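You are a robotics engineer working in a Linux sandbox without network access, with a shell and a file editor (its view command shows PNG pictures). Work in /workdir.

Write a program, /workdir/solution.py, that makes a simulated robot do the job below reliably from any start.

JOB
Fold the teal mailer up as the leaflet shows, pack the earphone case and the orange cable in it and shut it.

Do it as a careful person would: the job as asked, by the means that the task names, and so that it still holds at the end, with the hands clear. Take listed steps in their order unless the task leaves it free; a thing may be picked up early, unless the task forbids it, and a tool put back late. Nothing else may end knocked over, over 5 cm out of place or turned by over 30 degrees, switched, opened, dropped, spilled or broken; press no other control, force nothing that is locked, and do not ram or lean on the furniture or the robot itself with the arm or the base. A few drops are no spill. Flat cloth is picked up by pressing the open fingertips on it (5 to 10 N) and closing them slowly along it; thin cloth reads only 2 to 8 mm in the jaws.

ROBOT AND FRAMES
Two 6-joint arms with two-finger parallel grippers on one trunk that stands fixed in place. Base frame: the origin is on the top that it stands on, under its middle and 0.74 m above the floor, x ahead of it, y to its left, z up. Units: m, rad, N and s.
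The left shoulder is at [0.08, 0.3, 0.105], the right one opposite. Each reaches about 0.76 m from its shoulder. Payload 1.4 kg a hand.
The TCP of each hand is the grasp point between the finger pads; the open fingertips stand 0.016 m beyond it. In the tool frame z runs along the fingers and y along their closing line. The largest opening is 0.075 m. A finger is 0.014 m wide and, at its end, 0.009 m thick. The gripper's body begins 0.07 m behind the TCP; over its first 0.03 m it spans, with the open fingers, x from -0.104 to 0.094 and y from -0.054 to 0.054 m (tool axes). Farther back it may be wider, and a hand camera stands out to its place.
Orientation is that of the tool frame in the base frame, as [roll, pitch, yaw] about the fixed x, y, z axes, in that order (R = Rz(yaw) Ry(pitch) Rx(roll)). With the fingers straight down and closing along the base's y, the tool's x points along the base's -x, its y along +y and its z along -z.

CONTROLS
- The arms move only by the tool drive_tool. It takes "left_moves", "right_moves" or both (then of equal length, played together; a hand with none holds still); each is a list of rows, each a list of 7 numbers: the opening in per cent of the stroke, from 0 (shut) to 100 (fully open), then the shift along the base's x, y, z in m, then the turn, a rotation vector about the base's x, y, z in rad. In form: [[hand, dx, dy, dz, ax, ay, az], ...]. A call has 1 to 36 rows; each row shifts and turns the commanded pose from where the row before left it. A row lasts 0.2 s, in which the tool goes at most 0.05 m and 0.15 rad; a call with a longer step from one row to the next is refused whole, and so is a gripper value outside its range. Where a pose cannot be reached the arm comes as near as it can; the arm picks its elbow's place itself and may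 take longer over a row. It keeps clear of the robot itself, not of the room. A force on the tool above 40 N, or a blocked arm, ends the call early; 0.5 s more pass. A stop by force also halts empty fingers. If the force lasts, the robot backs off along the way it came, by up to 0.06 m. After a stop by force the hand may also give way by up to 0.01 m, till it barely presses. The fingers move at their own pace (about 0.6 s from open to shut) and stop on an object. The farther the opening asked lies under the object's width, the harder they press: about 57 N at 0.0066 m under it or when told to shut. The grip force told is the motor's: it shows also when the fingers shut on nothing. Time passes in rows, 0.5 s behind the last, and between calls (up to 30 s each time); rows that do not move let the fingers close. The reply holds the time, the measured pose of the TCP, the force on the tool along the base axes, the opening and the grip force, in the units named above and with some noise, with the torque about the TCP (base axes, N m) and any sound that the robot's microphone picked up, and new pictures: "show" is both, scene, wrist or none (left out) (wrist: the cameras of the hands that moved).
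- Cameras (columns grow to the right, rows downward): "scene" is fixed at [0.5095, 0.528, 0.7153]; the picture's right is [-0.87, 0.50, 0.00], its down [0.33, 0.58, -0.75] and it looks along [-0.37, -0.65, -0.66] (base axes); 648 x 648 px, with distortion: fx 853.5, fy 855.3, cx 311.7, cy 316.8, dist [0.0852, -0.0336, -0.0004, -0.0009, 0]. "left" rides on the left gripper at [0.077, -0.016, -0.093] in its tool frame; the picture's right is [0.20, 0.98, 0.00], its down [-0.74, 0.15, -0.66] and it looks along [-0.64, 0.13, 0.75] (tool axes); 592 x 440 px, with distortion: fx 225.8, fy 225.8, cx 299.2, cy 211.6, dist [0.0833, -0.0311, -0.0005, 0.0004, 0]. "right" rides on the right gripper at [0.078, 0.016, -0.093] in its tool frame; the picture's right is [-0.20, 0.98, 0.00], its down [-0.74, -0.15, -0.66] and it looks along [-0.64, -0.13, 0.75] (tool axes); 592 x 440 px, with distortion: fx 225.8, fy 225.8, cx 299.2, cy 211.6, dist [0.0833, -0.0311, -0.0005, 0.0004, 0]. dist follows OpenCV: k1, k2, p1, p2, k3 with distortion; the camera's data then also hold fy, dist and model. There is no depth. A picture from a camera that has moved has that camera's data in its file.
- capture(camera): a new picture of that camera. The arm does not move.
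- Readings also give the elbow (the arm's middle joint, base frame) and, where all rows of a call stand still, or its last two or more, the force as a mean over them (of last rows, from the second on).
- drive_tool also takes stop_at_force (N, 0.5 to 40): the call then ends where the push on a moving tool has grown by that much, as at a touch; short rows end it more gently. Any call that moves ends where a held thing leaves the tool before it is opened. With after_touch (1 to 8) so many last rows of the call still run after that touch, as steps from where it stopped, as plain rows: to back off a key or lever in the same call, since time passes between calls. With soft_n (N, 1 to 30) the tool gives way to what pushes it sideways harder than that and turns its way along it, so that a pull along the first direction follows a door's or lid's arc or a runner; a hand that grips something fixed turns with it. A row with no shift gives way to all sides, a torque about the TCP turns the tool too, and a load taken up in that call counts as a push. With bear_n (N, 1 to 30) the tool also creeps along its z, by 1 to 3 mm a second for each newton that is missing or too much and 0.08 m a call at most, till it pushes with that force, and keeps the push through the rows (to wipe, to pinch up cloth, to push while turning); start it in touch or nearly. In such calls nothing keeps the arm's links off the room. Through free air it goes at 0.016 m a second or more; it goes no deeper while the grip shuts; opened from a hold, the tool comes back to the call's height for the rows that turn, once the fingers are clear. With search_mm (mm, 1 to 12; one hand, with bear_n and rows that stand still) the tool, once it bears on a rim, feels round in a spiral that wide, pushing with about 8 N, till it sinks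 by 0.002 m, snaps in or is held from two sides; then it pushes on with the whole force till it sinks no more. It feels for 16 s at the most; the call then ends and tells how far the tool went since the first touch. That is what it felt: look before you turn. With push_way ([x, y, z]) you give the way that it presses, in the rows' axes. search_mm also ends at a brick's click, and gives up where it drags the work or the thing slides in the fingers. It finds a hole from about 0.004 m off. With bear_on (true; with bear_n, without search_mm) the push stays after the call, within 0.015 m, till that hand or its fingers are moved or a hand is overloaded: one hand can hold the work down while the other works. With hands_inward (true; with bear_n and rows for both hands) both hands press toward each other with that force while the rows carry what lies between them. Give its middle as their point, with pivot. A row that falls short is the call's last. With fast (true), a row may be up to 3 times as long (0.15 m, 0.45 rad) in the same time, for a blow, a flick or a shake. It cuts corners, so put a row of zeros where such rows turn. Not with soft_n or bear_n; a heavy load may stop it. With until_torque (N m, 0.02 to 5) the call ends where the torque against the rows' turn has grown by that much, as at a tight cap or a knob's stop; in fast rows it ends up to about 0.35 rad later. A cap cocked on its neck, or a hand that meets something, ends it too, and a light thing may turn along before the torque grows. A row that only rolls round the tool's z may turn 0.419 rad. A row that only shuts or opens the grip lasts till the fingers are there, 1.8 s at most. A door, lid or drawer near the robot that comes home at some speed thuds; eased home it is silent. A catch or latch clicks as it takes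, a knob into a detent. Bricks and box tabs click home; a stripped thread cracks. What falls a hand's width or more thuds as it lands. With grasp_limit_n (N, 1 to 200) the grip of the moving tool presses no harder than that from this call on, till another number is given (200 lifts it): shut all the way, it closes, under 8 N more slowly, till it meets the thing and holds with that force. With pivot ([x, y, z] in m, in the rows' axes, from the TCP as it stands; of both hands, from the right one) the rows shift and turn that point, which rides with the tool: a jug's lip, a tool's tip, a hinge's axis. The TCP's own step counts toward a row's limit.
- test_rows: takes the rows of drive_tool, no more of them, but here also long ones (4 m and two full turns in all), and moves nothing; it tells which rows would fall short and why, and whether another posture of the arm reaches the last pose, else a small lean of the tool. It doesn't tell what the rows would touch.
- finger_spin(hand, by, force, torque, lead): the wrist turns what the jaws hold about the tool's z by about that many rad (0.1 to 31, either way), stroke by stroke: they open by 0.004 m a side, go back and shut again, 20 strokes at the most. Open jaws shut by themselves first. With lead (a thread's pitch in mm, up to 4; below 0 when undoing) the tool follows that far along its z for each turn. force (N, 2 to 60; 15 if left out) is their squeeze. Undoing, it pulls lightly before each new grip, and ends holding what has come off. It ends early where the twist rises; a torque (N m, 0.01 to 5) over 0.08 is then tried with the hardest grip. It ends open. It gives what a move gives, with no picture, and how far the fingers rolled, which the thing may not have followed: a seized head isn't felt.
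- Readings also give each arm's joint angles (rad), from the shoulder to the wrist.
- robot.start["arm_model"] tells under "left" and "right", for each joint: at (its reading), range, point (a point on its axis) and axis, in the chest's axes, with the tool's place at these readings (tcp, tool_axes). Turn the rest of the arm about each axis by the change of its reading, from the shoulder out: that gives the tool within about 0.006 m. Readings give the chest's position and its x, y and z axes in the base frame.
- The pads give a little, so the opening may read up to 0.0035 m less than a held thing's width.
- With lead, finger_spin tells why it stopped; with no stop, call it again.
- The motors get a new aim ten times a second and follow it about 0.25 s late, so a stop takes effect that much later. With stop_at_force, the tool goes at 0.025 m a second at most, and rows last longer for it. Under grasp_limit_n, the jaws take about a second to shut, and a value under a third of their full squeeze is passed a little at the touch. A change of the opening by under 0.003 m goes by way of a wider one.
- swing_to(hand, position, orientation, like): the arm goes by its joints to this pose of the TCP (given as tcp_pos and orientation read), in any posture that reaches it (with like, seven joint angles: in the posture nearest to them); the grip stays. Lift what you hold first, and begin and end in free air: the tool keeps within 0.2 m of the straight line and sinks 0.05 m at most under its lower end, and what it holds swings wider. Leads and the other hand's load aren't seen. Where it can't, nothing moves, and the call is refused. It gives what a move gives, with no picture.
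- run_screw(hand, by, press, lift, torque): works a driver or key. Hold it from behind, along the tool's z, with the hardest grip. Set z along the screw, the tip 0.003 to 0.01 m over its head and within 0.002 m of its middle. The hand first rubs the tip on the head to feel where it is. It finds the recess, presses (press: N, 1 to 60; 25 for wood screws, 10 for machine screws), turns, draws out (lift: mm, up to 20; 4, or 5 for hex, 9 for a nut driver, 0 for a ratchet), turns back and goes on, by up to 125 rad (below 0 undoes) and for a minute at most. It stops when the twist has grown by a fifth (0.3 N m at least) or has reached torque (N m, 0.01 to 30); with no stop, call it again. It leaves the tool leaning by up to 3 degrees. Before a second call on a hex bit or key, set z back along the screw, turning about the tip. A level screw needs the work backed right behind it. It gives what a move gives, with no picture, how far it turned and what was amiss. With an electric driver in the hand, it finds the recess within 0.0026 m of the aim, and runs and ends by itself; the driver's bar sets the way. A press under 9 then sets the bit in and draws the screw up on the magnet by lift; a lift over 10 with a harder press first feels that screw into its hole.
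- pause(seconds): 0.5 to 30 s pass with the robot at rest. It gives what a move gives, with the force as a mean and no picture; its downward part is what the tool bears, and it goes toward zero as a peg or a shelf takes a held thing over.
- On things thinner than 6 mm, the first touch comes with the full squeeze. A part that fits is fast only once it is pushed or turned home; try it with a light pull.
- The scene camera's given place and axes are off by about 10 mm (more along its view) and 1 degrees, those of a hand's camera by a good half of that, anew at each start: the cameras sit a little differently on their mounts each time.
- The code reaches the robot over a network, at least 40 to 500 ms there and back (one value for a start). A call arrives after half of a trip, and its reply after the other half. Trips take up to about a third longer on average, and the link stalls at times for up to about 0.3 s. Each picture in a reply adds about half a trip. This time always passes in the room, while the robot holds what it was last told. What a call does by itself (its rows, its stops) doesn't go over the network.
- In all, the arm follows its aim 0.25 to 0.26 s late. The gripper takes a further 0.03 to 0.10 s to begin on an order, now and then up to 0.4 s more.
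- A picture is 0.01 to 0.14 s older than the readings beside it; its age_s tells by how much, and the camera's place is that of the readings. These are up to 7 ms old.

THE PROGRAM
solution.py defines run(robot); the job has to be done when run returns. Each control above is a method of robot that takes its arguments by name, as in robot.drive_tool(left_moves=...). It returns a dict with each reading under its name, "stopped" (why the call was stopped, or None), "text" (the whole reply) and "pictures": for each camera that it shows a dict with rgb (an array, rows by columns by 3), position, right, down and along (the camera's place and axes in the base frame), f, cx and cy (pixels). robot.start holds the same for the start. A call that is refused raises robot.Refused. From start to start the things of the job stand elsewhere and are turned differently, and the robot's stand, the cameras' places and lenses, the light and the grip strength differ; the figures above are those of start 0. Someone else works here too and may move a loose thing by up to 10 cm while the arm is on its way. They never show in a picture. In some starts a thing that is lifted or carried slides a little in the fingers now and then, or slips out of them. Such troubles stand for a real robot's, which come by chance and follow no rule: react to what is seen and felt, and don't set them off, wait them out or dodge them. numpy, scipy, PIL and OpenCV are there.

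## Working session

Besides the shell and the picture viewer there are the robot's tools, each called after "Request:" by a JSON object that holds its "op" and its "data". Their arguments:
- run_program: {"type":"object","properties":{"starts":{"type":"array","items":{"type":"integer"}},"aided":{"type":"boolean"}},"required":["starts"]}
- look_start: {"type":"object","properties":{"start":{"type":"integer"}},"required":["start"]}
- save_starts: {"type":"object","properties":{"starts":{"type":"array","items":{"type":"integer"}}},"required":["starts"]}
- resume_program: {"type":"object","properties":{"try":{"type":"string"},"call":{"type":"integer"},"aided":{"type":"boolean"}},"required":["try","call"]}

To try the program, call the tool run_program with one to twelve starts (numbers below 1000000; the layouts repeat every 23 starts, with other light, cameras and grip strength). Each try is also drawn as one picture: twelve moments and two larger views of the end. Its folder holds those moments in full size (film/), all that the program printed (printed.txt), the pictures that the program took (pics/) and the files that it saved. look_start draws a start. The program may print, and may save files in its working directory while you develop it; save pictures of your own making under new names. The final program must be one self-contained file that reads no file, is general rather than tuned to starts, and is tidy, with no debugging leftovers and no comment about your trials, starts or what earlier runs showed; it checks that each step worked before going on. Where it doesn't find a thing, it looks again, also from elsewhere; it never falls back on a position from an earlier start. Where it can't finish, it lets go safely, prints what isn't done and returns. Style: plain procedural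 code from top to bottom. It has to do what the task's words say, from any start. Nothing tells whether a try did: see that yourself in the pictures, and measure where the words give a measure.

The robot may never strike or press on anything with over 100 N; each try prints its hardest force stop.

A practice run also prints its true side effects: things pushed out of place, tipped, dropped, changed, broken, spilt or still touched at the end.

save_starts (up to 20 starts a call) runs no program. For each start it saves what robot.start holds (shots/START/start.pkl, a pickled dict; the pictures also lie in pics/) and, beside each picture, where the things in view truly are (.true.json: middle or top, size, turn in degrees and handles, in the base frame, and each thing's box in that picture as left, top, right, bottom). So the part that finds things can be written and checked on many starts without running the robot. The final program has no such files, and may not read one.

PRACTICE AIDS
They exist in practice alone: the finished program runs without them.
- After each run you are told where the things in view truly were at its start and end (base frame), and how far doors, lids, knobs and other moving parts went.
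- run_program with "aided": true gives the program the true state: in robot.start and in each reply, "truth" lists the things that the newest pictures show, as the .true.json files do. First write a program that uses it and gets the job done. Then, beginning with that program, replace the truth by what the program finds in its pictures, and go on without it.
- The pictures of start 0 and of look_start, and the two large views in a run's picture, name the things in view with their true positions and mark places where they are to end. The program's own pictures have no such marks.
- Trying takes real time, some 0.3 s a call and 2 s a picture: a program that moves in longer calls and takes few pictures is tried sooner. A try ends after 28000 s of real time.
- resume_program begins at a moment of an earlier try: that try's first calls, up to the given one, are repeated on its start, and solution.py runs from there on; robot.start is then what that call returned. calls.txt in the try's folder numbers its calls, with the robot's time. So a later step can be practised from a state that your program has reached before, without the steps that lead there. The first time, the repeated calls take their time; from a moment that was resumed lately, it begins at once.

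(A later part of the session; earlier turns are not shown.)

View /tmp/m0.png

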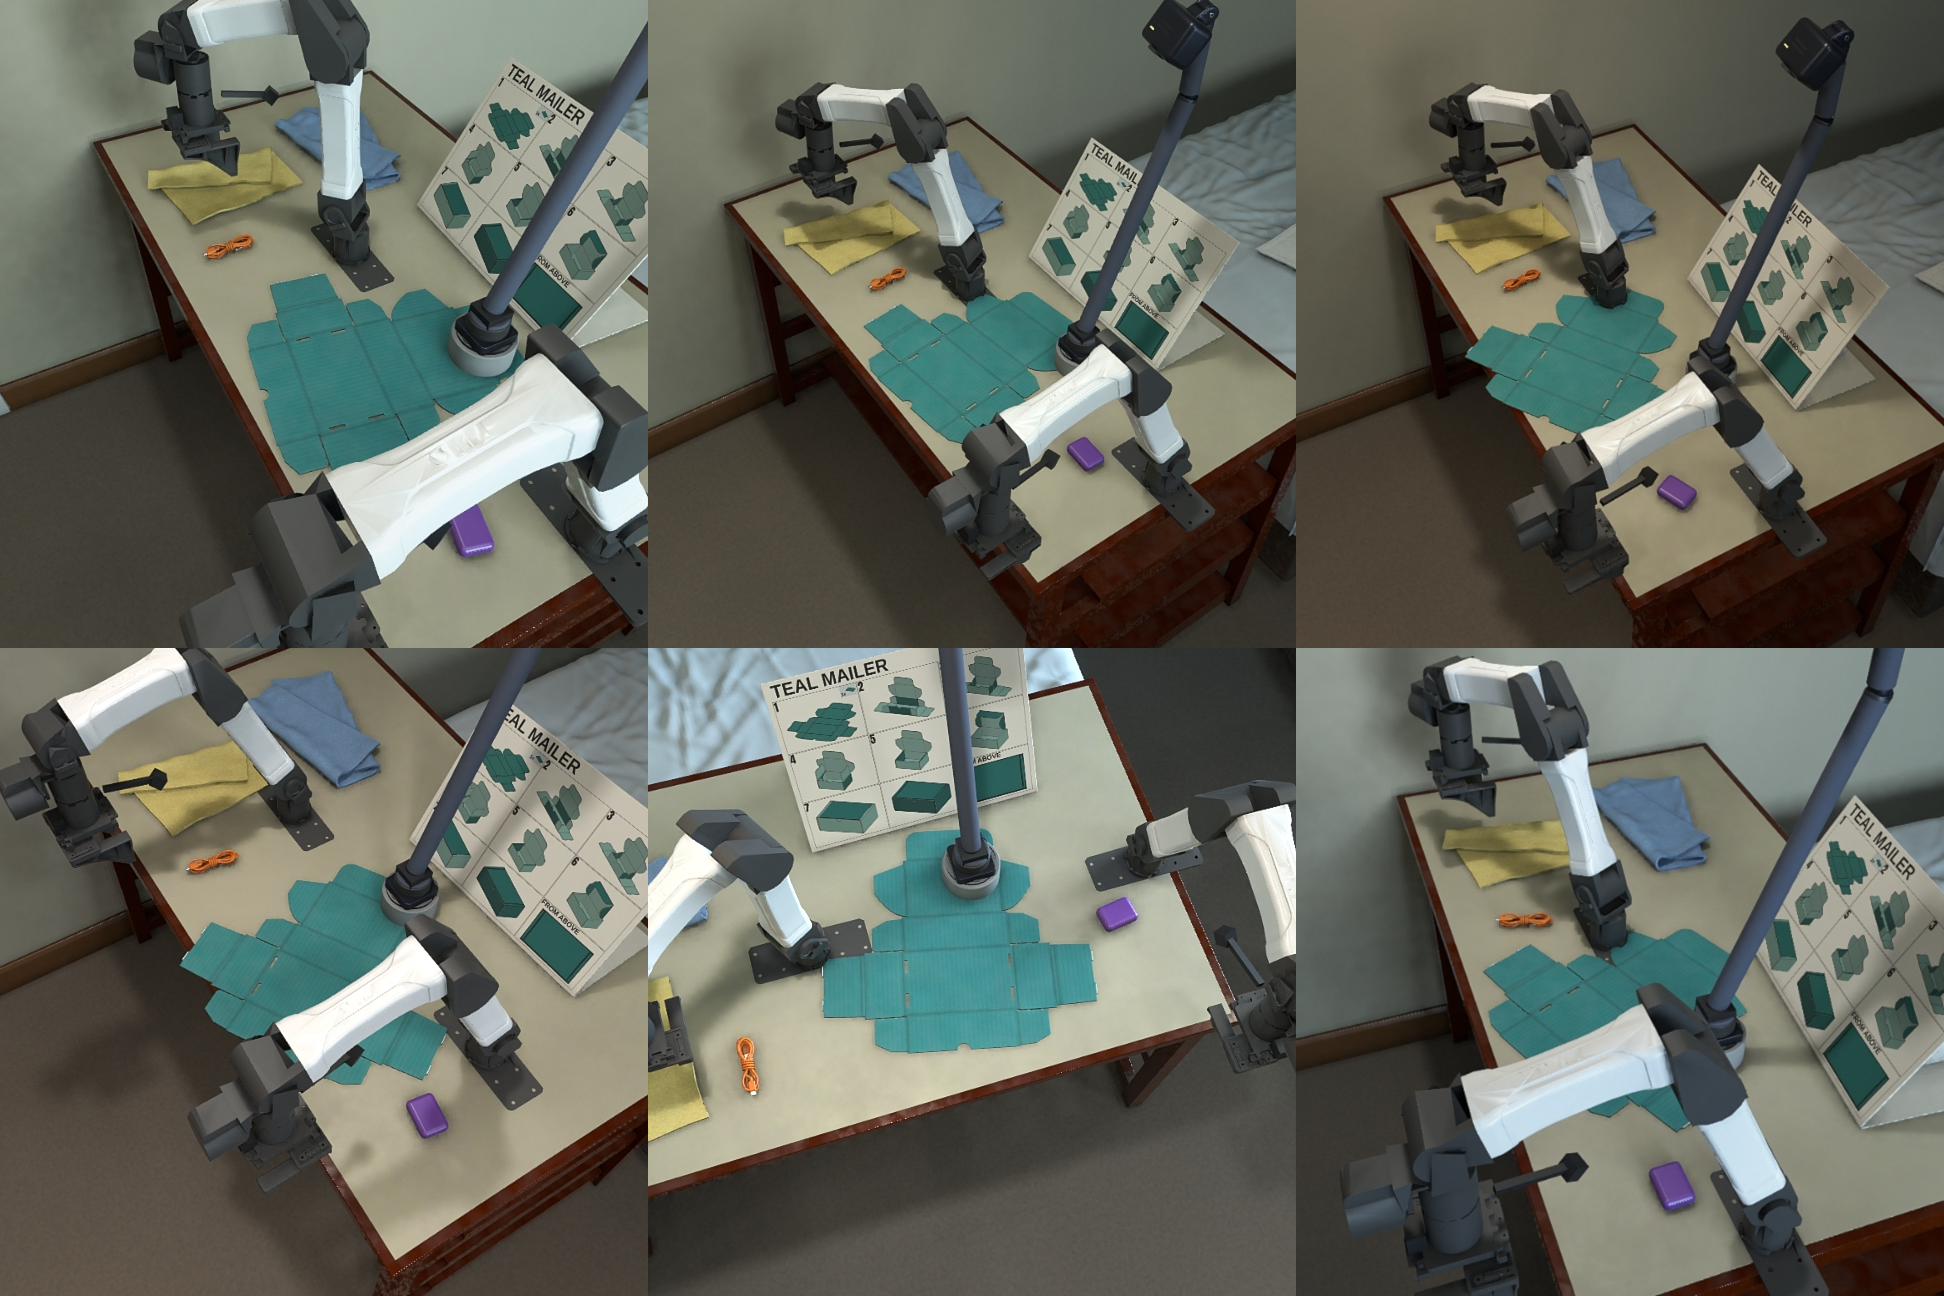

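View /tmp/m1.png

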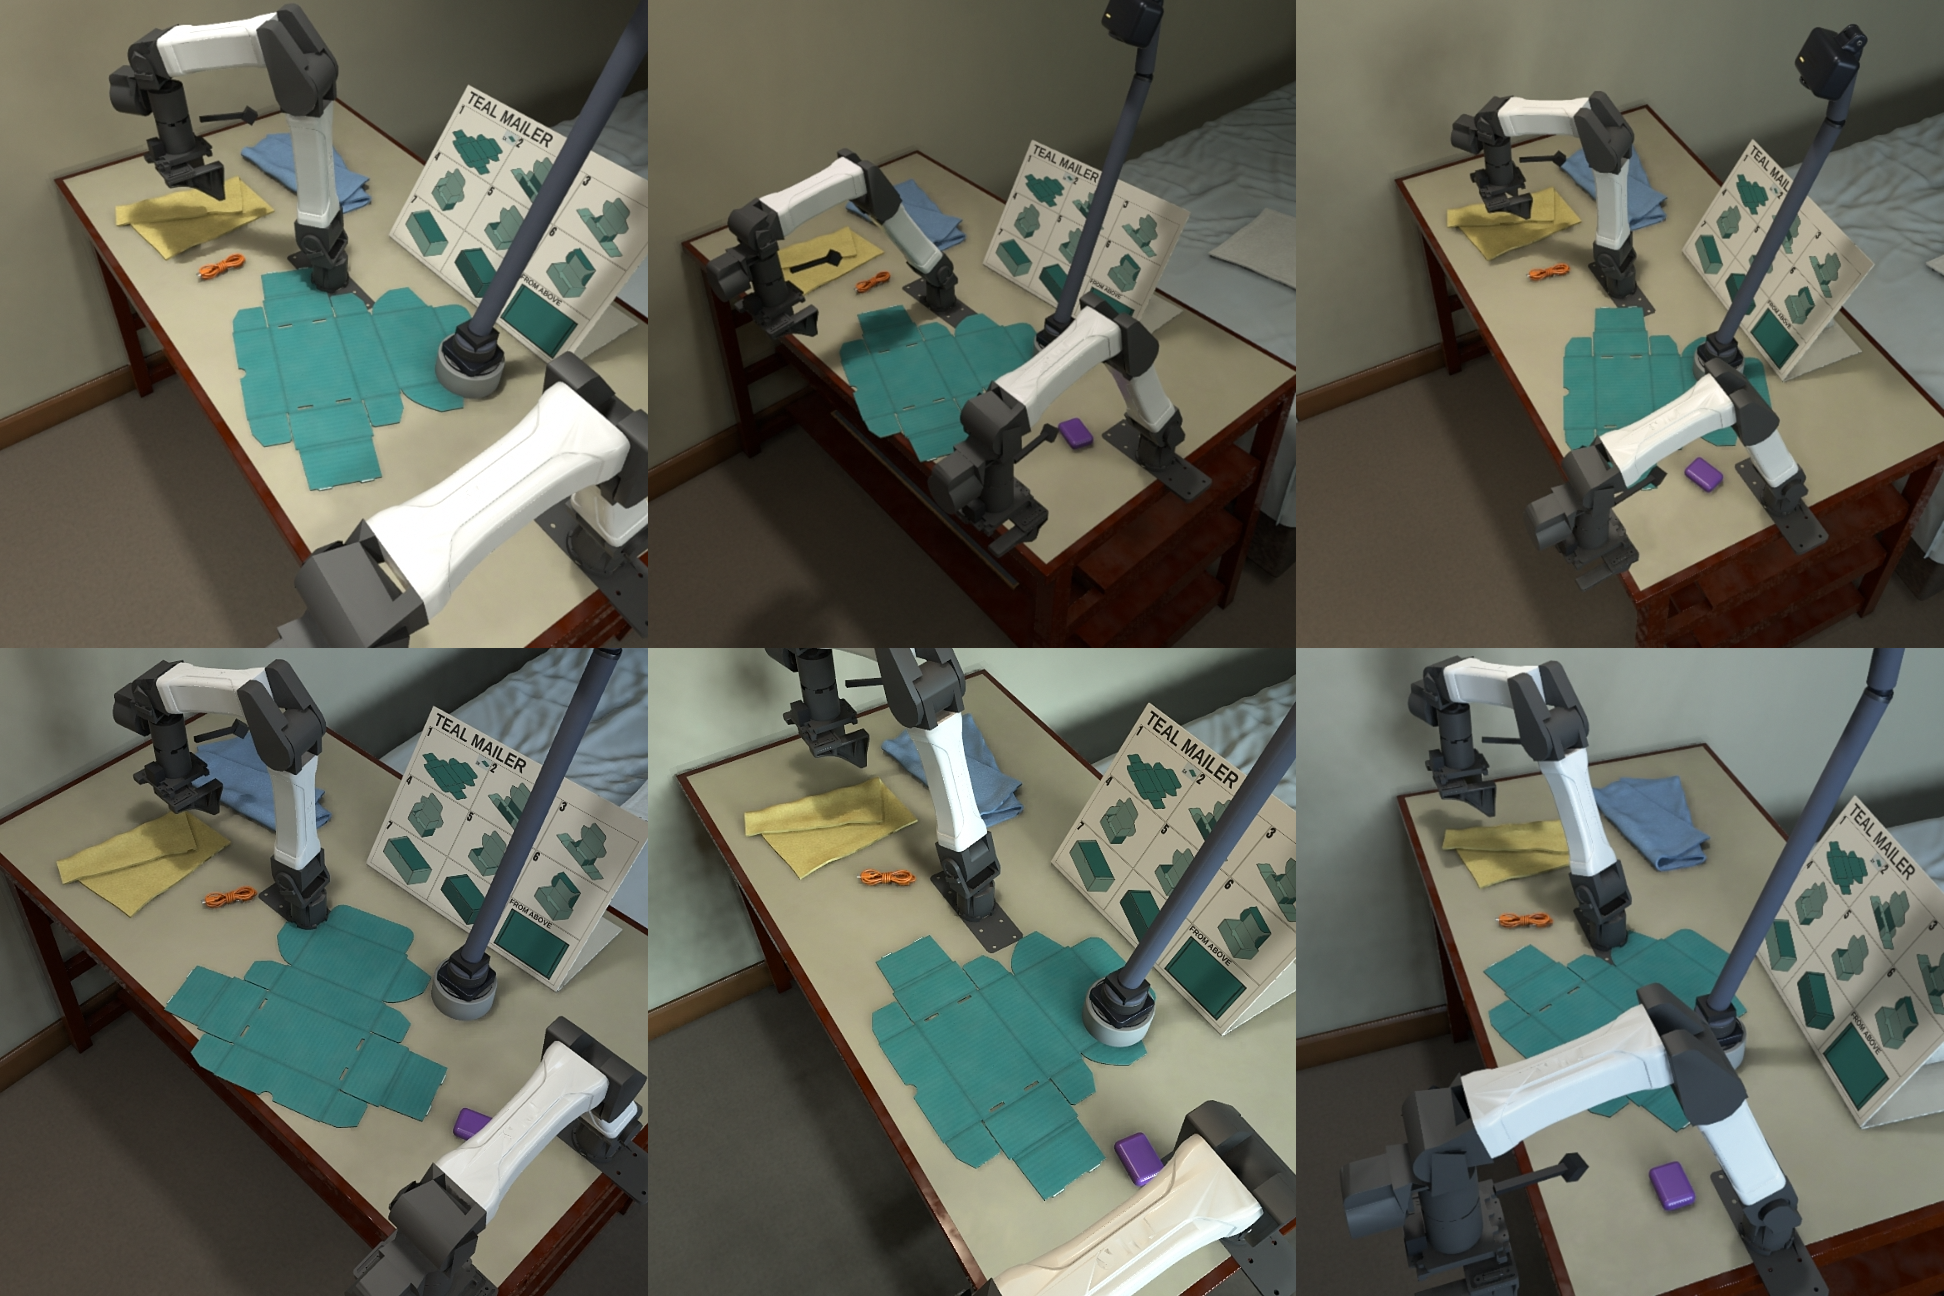

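```bash
cd /workdir; python3 -c "
from PIL import Image
import pickle,numpy as np,cv2
def rect(s,pts):
    im=pickle.load(open(f'shots/{s}/start.pkl','rb'))['pictures']['scene']['rgb']
    H=cv2.getPerspectiveTransform(np.float32(pts),np.float32([[0,0],[950,0],[950,760],[0,760]]))
    return cv2.warpPerspective(im,H,(950,760),flags=cv2.INTER_CUBIC)
a=rect(6,[[425,-5],[690,130],[562,340],[345,188]])
b=rect(16,[[113,36],[375,-8],[392,142],[162,203]])
c=rect(21,[[435,58],[655,190],[553,342],[367,213]])
d=rect(11,[[478,22],[700,150],[560,352],[387,187]])
Image.fromarray(np.vstack([np.hstack([a,b]),np.hstack([c,d])])).save('/tmp/l.png')
"
```

```text
(no output)
```

View /tmp/l.png

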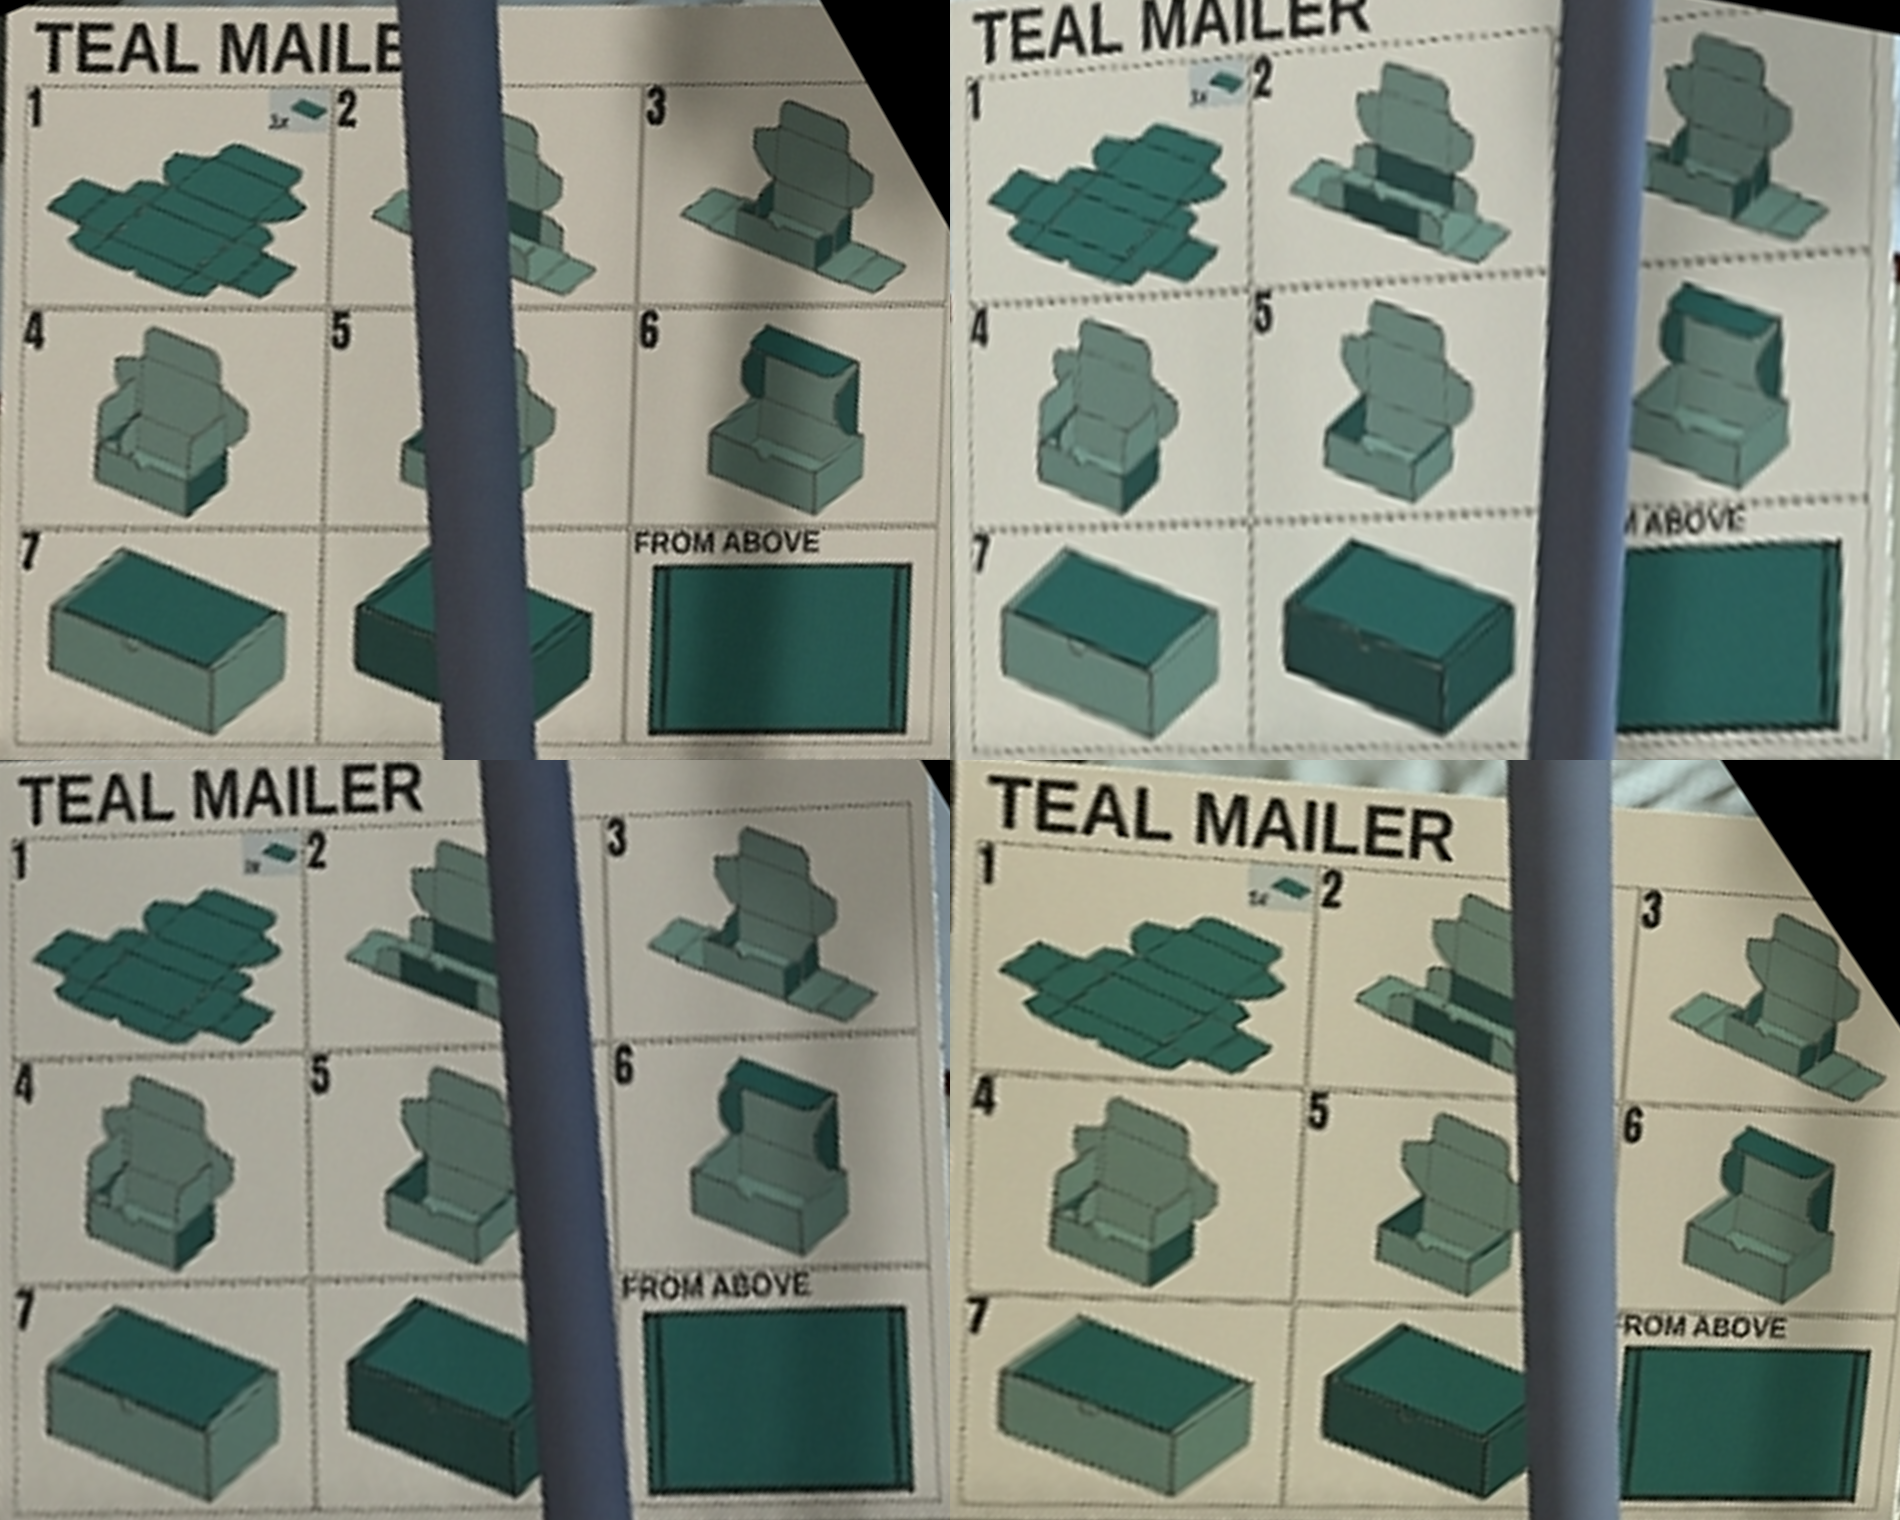

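```bash
cd /workdir; mkdir -p dev; cat > dev/geo0.py <<'E'
import json,pickle,numpy as np,collections
acc=collections.defaultdict(list)
for s in range(23):
  T={x['name']:x for x in json.load(open(f'shots/{s}/pics/000_scene.true.json'))['things']}
  m=T['teal mailer']; c=np.array(m['centre'][:2])
  # refine yaw from far parts
  a=np.radians(m['yaw']-90)
  est=[];w=[]
  for n,off in [('teal mailer left inner wall',-90),('teal mailer right inner wall',90),('teal mailer lid',180),('teal mailer tuck flap',180)]:
    if n in T:
      d=np.array(T[n]['centre'][:2])-c; e=np.arctan2(d[1],d[0])-np.radians(off); est.append(a+(e-a+np.pi)%(2*np.pi)-np.pi)
  a=np.mean(est)
  R=np.array([[np.cos(a),np.sin(a)],[-np.sin(a),np.cos(a)]])
  for n,x in T.items():
    if 'pivot' in x:
      acc[n].append(np.r_[R@(np.array(x['pivot'][:2])-c),R@(np.array(x['centre'][:2])-c),R@(np.array(x['handles'][0][:2])-c) if 'handles' in x else [0,0],x['shut_open']])
for n,v in sorted(acc.items()): print(n,len(v),np.round(np.mean(v,0)[:6]*1000,1),np.mean(v,0)[6:])
E
python3 dev/geo0.py
cat > dev/top.py <<'E'
import json,pickle,numpy as np,cv2
from PIL import Image
def proj(cam,P):
    d=P-cam['position']; x=d@cam['right']/(d@cam['along']); y=d@cam['down']/(d@cam['along'])
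    k1,k2,p1,p2,k3=cam['dist']; r=x*x+y*y; g=1+k1*r+k2*r*r+k3*r**3
    return np.stack([cam['f']*(x*g+2*p1*x*y+p2*(r+2*x*x))+cam['cx'],cam['fy']*(y*g+p1*(r+2*y*y)+2*p2*x*y)+cam['cy']],-1)
out=[]
for s in [16,6]:
    cam=pickle.load(open(f'shots/{s}/start.pkl','rb'))['pictures']['scene']
    X,Y=np.meshgrid(np.arange(-0.2,0.45,0.001),np.arange(-0.75,0.5,0.001),indexing='ij')
    uv=proj(cam,np.stack([X,Y,0*X],-1)).astype(np.float32)
    im=cv2.remap(cam['rgb'],uv[...,0],uv[...,1],cv2.INTER_CUBIC)
    for x in np.arange(-0.2,0.45,0.1): cv2.line(im,(0,int((x+.2)*1000)),(2000,int((x+.2)*1000)),(255,255,0)); cv2.putText(im,f'{x:.1f}',(0,int((x+.2)*1000)),0,.5,(255,0,0))
    for y in np.arange(-0.7,0.5,0.1): cv2.line(im,(int((y+.75)*1000),0),(int((y+.75)*1000),2000),(255,255,0));cv2.putText(im,f'{y:.1f}',(int((y+.75)*1000),15),0,.5,(255,0,0))
    out.append(im)
Image.fromarray(np.vstack(out)).save('/tmp/t.png')
E
python3 dev/top.py
```

```text
teal mailer back wall 6 [-56.6  -0.1 -88.2   0.2   0.    0. ] [90.  0.]
teal mailer front wall 18 [56.5 -0.2 87.6 -0.1  0.   0. ] [90.  0.]
teal mailer left back ear 19 [ -88.6  -90.1  -86.7 -115.2  -82.7 -134.6] [90.  0.]
teal mailer left front ear 15 [  88.8  -90.    86.8 -115.1   82.8 -134.4] [90.  0.]
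teal mailer left inner wall 23 [ 0.000e+00 -1.633e+02  1.000e-01 -1.942e+02 -0.000e+00 -2.176e+02] [90.  0.]
teal mailer left lid wing 13 [-172.5  -82.3 -174.7 -105.5 -186.1 -128. ] [90.  0.]
teal mailer left outer wall 18 [ 1.000e-01 -9.340e+01  1.000e-01 -1.251e+02  0.000e+00  0.000e+00] [90.  0.]
teal mailer left wall top 21 [ 1.000e-01 -1.565e+02  0.000e+00 -1.601e+02  0.000e+00  0.000e+00] [90.  0.]
teal mailer lid 3 [-1.192e+02 -1.000e-01 -1.744e+02  1.000e-01  0.000e+00  0.000e+00] [90.  0.]
teal mailer right back ear 11 [-88.6  89.8 -86.7 114.9 -82.6 134.4] [90.  0.]
teal mailer right front ear 21 [ 88.9  89.8  86.7 114.9  82.9 134.3] [90.  0.]
teal mailer right inner wall 21 [0.000e+00 1.630e+02 2.000e-01 1.940e+02 0.000e+00 2.173e+02] [90.  0.]
teal mailer right lid wing 4 [-172.4   81.8 -174.4  105.5 -185.8  128.1] [90.  0.]
teal mailer right outer wall 20 [0.000e+00 9.320e+01 1.000e-01 1.248e+02 0.000e+00 0.000e+00] [90.  0.]
teal mailer right wall top 17 [  0.  156.1   0.  159.7   0.    0. ] [90.  0.]
teal mailer tuck flap 2 [-229.1   -0.4 -256.8   -0.5 -277.1   -0.4] [90.  0.]
```

View /tmp/t.png

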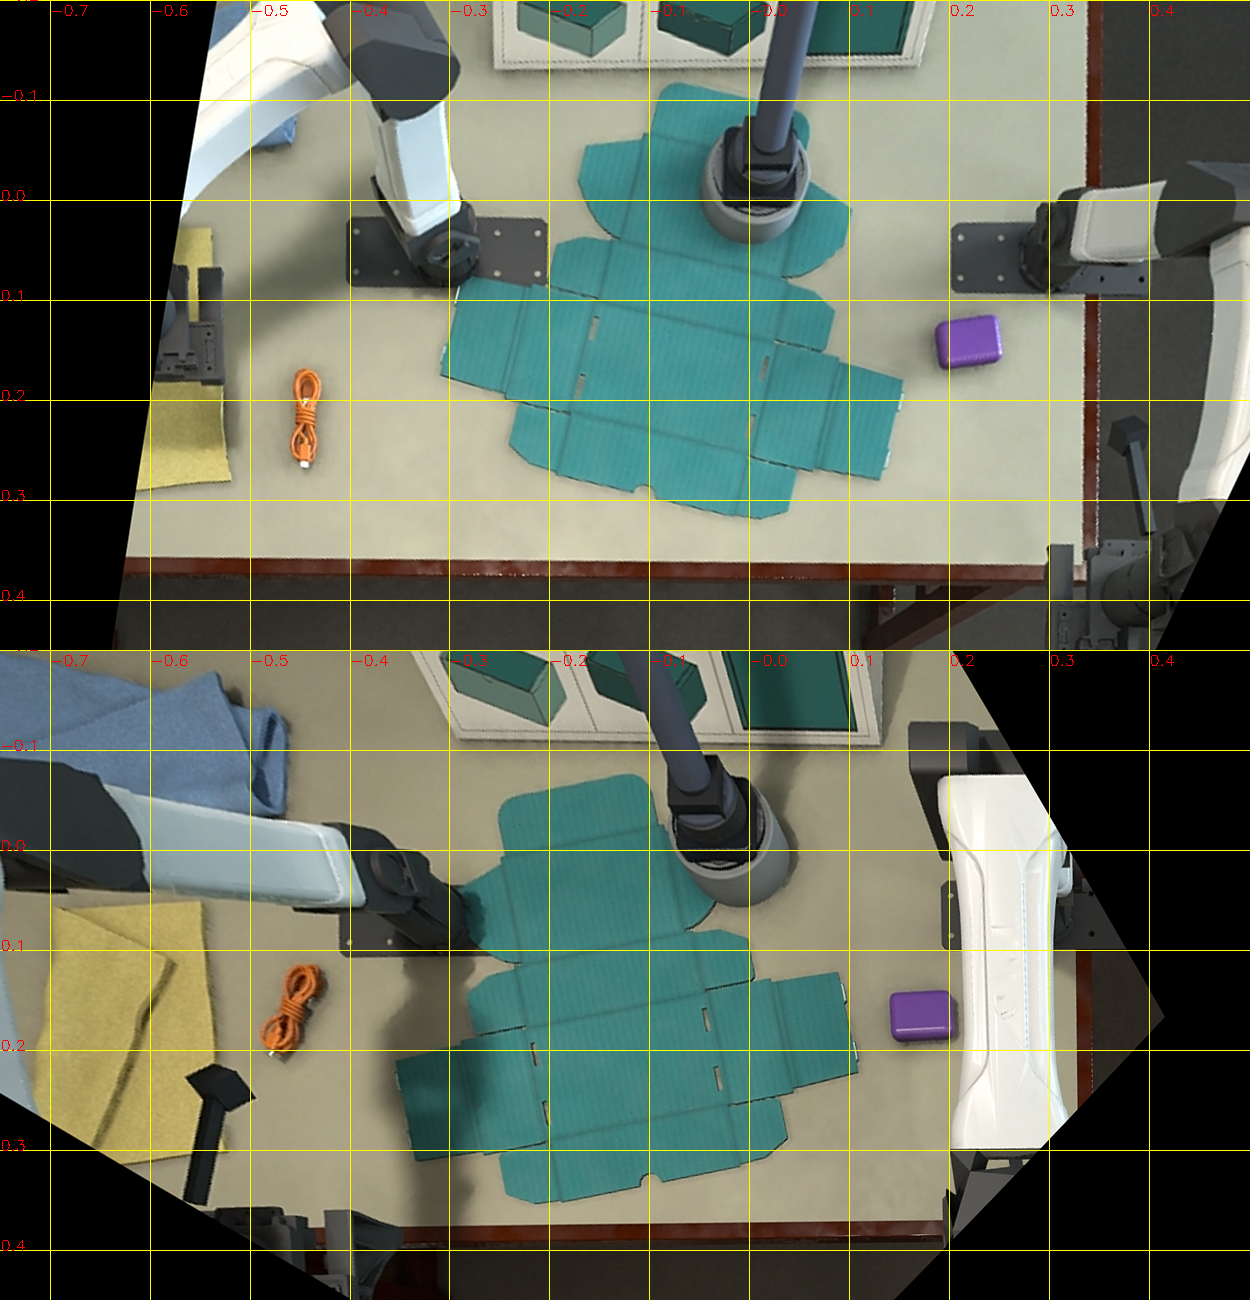

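```bash
cd /workdir; cat > dev/lib.py <<'E'
import numpy as np, cv2, pickle
from scipy.spatial.transform import Rotation as Rot
np.set_printoptions(precision=4, suppress=True, linewidth=170)
HANDS = ('left', 'right')
DOWN = np.diag([-1.0, 1.0, -1.0])
S = {}
LOG = []

def rot(axis, deg):
    a = np.array({'x': [1, 0, 0], 'y': [0, 1, 0], 'z': [0, 0, 1]}[axis] if isinstance(axis, str) else axis, float)
    return Rot.from_rotvec(a / np.linalg.norm(a) * np.radians(deg)).as_matrix()

def pose(h, r=None):
    r = r or S['last']
    return np.array(r[h + '_tcp_pos']), Rot.from_euler('xyz', r[h + '_orientation']).as_matrix()

def begin(robot):
    S.update(robot=robot, last=robot.start, cmd={h: pose(h, robot.start) for h in HANDS},
             grip={h: min(100, robot.start[h + '_gripper_width'] / 0.075 * 100) for h in HANDS}, truth={}, n=0)
    for h in HANDS:
        if S['grip'][h] < 8: S['grip'][h] = 0
    note(robot.start)

def note(r):
    if 'left_tcp_pos' in r: S['last'] = r
    t = r.get('truth')
    if t:
        for x in (t['things'] if isinstance(t, dict) else t):
            S['truth'][x['name'].replace('teal mailer ', '')] = dict(x, n=S['n'])
    LOG.append(r)
    return r

def rows_for(start, way, step, turn):
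    """way: list of dict hand -> (p, R, grip[, rows])"""
    out = {h: [] for h in start}
    cur = dict(start)
    for w in way:
        n = w.get('n', 1)
        for h in start:
            if h in w:
                p, R = w[h][0], w[h][1]
                n = max(n, int(np.ceil(np.linalg.norm(p - cur[h][0]) / w.get('step', step) - 1e-6)), int(np.ceil(Rot.from_matrix(R @ cur[h][1].T).magnitude() / turn - 1e-6)))
        for h in start:
            p, R, g = w.get(h, cur[h])
            if g is None: g = cur[h][2]
            d = (np.array(p) - cur[h][0]) / n
            a = Rot.from_matrix(R @ cur[h][1].T).as_rotvec() / n
            out[h] += [[float(g)] + [float(x) for x in d] + [float(x) for x in a]] * n
            cur[h] = (np.array(p, float), R, g)
    return out, cur

def drive(way, step=0.04, turn=0.14, show=None, **kw):
    hs = [h for h in HANDS if any(h in w for w in way)]
    rows, cur = rows_for({h: (*S['cmd'][h], S['grip'][h]) for h in hs}, way, step, turn)
    n = len(rows[hs[0]])
    for i in range(0, n, 36):
        a = {h + '_moves': rows[h][i:i + 36] for h in hs}
        if show and i + 36 >= n: a['show'] = show
        S['n'] += 1
        r = note(S['robot'].drive_tool(**a, **kw))
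        if r['stopped']:
            print('STOPPED', r['stopped'])
            for h in hs:
                S['cmd'][h] = pose(h); S['grip'][h] = rows[h][i][0]
            return r
    for h in hs:
        S['cmd'][h] = cur[h][:2]; S['grip'][h] = cur[h][2]
    return r

def go(h, p, R=None, g=None, **kw):
    return drive([{h: (np.array(p, float), S['cmd'][h][1] if R is None else R, g)}], **kw)

def rep(tag, hs=HANDS):
    r = S['last']
    for h in hs:
        p, R = pose(h)
        print(f"[{S['n']}] {tag} t={r['t']:.1f} {h[0]} p={p*1000} err={np.round((p-S['cmd'][h][0])*1000,1)} rerr={np.round(np.degrees(Rot.from_matrix(R@S['cmd'][h][1].T).as_rotvec()),1)} F={r[h+'_wrist_force']} w={r[h+'_gripper_width']} q={np.round(r[h+'_joint angles'],2)}")

def angles(tag=''):
    T = S['truth']
    m = T.get('teal mailer', {})
    sh = lambda n: ''.join(w[0] for w in n.split())
    print('   ', tag, m.get('centre'), m.get('yaw'), m.get('tilt'), ' '.join(f"{sh(n)}={x['now']:.0f}" for n, x in sorted(T.items()) if 'now' in x and x['n'] == S['n'] and abs(x['now']) >= 0.5))

def cap(c):
    S['n'] += 1
    return note(S['robot'].capture(camera=c))

def save():
    pickle.dump(LOG, open('log.pkl', 'wb'))
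E
cat > dev/mk.sh <<'E'
#!/bin/bash
cd /workdir; cat dev/lib.py "$@" > solution.py; python3 -m py_compile solution.py
E
chmod +x dev/mk.sh
cat > dev/e1.py <<'E'

def run(robot):
    begin(robot)
    print(robot.start.keys(), type(robot.start['truth']))
    rep('start')
    for i in range(3):
        r=drive([{h:(S['cmd'][h][0],S['cmd'][h][1],100) for h in HANDS}]); rep('still')
    print(r['text']); print(r.keys())
    drive([{'left':(np.array([0.33,0.25,0.2]),DOWN,100),'right':(np.array([0.25,-0.3,0.2]),DOWN,100)}]); rep('up')
    r=drive([{'left':(np.array([0.25,0.02,0.17]),rot('z',-60)@DOWN,0)}],show='both'); rep('over')
    print(r['text']); angles()
    r=drive([{'right':(np.array([0.2,-0.2,0.14]),rot('z',70)@rot('y',-50)@DOWN,50)}],show='both'); rep('side')
    r=drive([{'left':(np.array([0.25,0.02,0.17]),rot('z',-60)@DOWN,100)}],show='both'); rep('over');cap('right')
    r=drive([{'right':(np.array([0.3,-0.35,0.2]),DOWN,100),'left':(np.array([0.2,-0.03,0.1]),rot('z',-60)@DOWN,0)}],show='both'); rep('side')
    for z in [0.05,0.035,0.03,0.025,0.02,0.015,0.01,0.005,0.0,-0.005]:
        go('left',[0.2,-0.03,z]); rep('down',['left'])
    for x in [0.21,0.22,0.23,0.24,0.26]:
        go('left',[x,-0.03,-0.005],show='scene' if x in (0.21,0.26) else None); rep('drag',['left']); angles()
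    r=robot.test_rows(left_moves=[[0,0,0,0.1,0,0,0],[0,0,0,0.0,0,0,2.0]]); print(r)
    go('left',[0.26,-0.03,0.1]); rep('up',['left'])
    save()
E
dev/mk.sh dev/e1.py
```

```text
(no output)
```

Request:
{"op": "run_program", "data": {"starts": [16], "aided": true}}

```text
start 16: the program ran to its end; ended at 27 s after 26 calls; force stops 0; side effects: none; picture: runs/004_start16/film.png
truly, at the start (base frame, m): teal mailer middle [0.182, -0.076, 0.002], turned 77.0 degrees; earphone case middle [0.148, 0.215, 0.01], turned 98.0 degrees; teal mailer inside top [0.179, -0.075, 0.003], turned 77.0 degrees; orange cable middle [0.228, -0.438, 0.009], turned 178.0 degrees; yellow cloth middle [0.181, -0.615, 0.006]; teal mailer right inner wall middle [0.226, 0.113, 0.002], turned to 0.0 degrees (shut 90.0, open 0.0); blue towel middle [-0.093, -0.617, 0.01]; teal mailer right wall top middle [0.218, 0.08, 0.002], turned to 0.0 degrees (shut 90.0, open 0.0); teal mailer left inner wall middle [0.139, -0.265, 0.002], turned to 0.0 degrees (shut 90.0, open 0.0); teal mailer right front ear middle [0.292, 0.017, 0.002], turned to -0.0 degrees (shut 90.0, open 0.0); teal mailer right outer wall middle [0.21, 0.046, 0.002], turned to -0.0 degrees (shut 90.0, open 0.0); teal mailer left wall top middle [0.147, -0.232, 0.002], turned to 0.0 degrees (shut 90.0, open 0.0); teal mailer left front ear middle [0.241, -0.207, 0.002], turned to -0.0 degrees (shut 90.0, open 0.0); teal mailer left outer wall middle [0.155, -0.198, 0.002], turned to -0.0 degrees (shut 90.0, open 0.0); teal mailer right back ear middle [0.123, 0.056, 0.002], turned to 0.0 degrees (shut 90.0, open 0.0); teal mailer left back ear middle [0.072, -0.169, 0.002], turned to 0.0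 degrees (shut 90.0, open 0.0)
truly, at the end (base frame, m): teal mailer middle [0.189, -0.075, 0.002], turned 77.0 degrees; earphone case middle [0.148, 0.215, 0.01], turned 98.0 degrees; teal mailer inside top [0.185, -0.074, 0.003], turned 77.0 degrees; orange cable middle [0.228, -0.438, 0.009], turned 178.0 degrees; teal mailer right front ear middle [0.299, 0.018, 0.002], turned to 0.1 degrees (shut 90.0, open 0.0); teal mailer front wall middle [0.274, -0.095, 0.002], turned to 0.2 degrees (shut 90.0, open 0.0); teal mailer right outer wall middle [0.217, 0.047, 0.002], turned to 0.0 degrees (shut 90.0, open 0.0); teal mailer right wall top middle [0.225, 0.081, 0.002], turned to 0.0 degrees (shut 90.0, open 0.0); teal mailer right inner wall middle [0.233, 0.114, 0.002], turned to 0.0 degrees (shut 90.0, open 0.0); teal mailer right back ear middle [0.13, 0.057, 0.002], turned to 0.0 degrees (shut 90.0, open 0.0); teal mailer back wall middle [0.103, -0.055, 0.002], turned to -0.0 degrees (shut 90.0, open 0.0); teal mailer left front ear middle [0.247, -0.206, 0.002], turned to -0.0 degrees (shut 90.0, open 0.0); teal mailer left outer wall middle [0.16, -0.196, 0.002], turned to 0.2 degrees (shut 90.0, open 0.0); teal mailer left wall top middle [0.152, -0.23, 0.002], turned to -0.0 degrees (shut 90.0, open 0.0); teal mailer left inner wall middle [0.144, -0.264, 0.002], turned to -0.0 degrees (shut 90.0, open 0.0); teal mailer left back ear middle [0.078, -0.167, 0.002], turned to 0.0 degrees (shut 90.0, open 0.0)
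truly, parts that move: teal mailer right inner wall turns from 90 (shut) to 0 (open) degrees: 0 at the start, 0 to 0 on the way, 0 at the end; teal mailer right wall top turns from 90 (shut) to 0 (open) degrees: 0 at the start, 0 to 0 on the way, 0 at the end; teal mailer left inner wall turns from 90 (shut) to 0 (open) degrees: 0 at the start, 0 to 0 on the way, -0 at the end; teal mailer right front ear turns from 90 (shut) to 0 (open) degrees: -0 at the start, -0 to 0.1 on the way, 0.1 at the end; teal mailer right outer wall turns from 90 (shut) to 0 (open) degrees: -0 at the start, -0 to -0 on the way, 0 at the end; teal mailer left wall top turns from 90 (shut) to 0 (open) degrees: 0 at the start, 0 to 0 on the way, -0 at the end; teal mailer left front ear turns from 90 (shut) to 0 (open) degrees: -0 at the start, -0 to -0 on the way, -0 at the end; teal mailer left outer wall turns from 90 (shut) to 0 (open) degrees: -0 at the start, -0 to 0.2 on the way, 0.2 at the end
, 'shut_open': [90.0, 0.0]}, {'name': 'teal mailer right front ear', 'centre': [0.293, 0.017, 0.002], 'handles': [[0.293, 0.037, 0.002]], 'moves': 'turns', 'axis': [0.97, -0.22, 0.0], 'pivot': [0.289, -0.008, 0.002], 'now': 0.0, 'shut_open': [90.0, 0.0]}, {'name': 'teal mailer front wall', 'centre': [0.268, -0.095, 0.002], 'moves': 'turns', 'axis': [-0.22, -0.97, 0.0], 'pivot': [0.238, -0.088, 0.002], 'now': 0.0, 'shut_open': [90.0, 0.0]}, {'name': 'teal mailer right wall top', 'centre': [0.218, 0.08, 0.002], 'moves': 'turns', 'axis': [0.97, -0.22, 0.0], 'pivot': [0.217, 0.077, 0.002], 'now': -0.0, 'shut_open': [90.0, 0.0]}, {'name': 'teal mailer right inner wall', 'centre': [0.226, 0.113, 0.002], 'handles': [[0.231, 0.136, 0.002]], 'moves': 'turns', 'axis': [0.97, -0.22, 0.0], 'pivot': [0.219, 0.083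, 0.002], 'now': -0.0, 'shut_open': [90.0, 0.0]}, {'name': 'teal mailer right back ear', 'centre': [0.124, 0.056, 0.002], 'handles': [[0.132, 0.074, 0.002]], 'moves': 'turns', 'axis': [0.97, -0.22, 0.0], 'pivot': [0.116, 0.032, 0.002], 'now': 0.0, 'shut_open': [90.0, 0.0]}, {'name': 'teal mailer back wall', 'centre': [0.097, -0.056, 0.002], 'moves': 'turns', 'axis': [0.22, 0.97, 0.0], 'pivot': [0.127, -0.063, 0.002], 'now': -0.0, 'shut_open': [90.0, 0.0]}, {'name': 'teal mailer left front ear', 'centre': [0.241, -0.207, 0.002], 'handles': [[0.233, -0.225, 0.002]], 'moves': 'turns', 'axis': [-0.97, 0.22, 0.0], 'pivot': [0.249, -0.183, 0.002], 'now': -0.0, 'shut_open': [90.0, 0.0]}, {'name': 'teal mailer left outer wall', 'centre': [0.155, -0.198, 0.002], 'moves': 'turns', 'axis': [-0.97, 0.22, 0.0], 'pivot': [0.162, -0.167, 0.002], 'now': -0.0, 'shut_open': [90.0, 0.0]}, {'name': 'teal mailer right lid wing', 'centre': [0.035, 0.066, 0.002], 'handles': [[0.029, 0.09, 0.002]], 'moves': 'turns', 'axis': [0.97, -0.22, 0.0], 'pivot': [0.032, 0.043, 0.002], 'now': 0.0, 'shut_open': [90.0, 0.0]}, {'name': 'teal mailer left back ear', 'centre': [0.072, -0.169, 0.002], 'handles': [[0.072, -0.188, 0.002]], 'moves': 'turns', 'axis': [-0.97, 0.22, 0.0], 'pivot': [0.076, -0.144, 0.002], 'now': -0.0, 'shut_open': [90.0, 0.0]}, {'name': 'teal mailer lid', 'centre': [0.012, -0.037, 0.002], 'moves': 'turns', 'axis': [0.22, 0.97, 0.0], 'pivot': [0.066, -0.049, 0.002], 'now': -0.0, 'shut_open': [90.0, 0.0]}], 'pictures': {}}
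[25] up t=26.8 l p=[292.1  -4.4  74.4] err=[ 32.1  25.6 -25.6] rerr=[-0.4  1.   0.5] F=[-6.0, 7.5, -2.0] w=0.0 q=[ 0.92  0.63  0.    1.19  1.32  1.56 -0.11]
```

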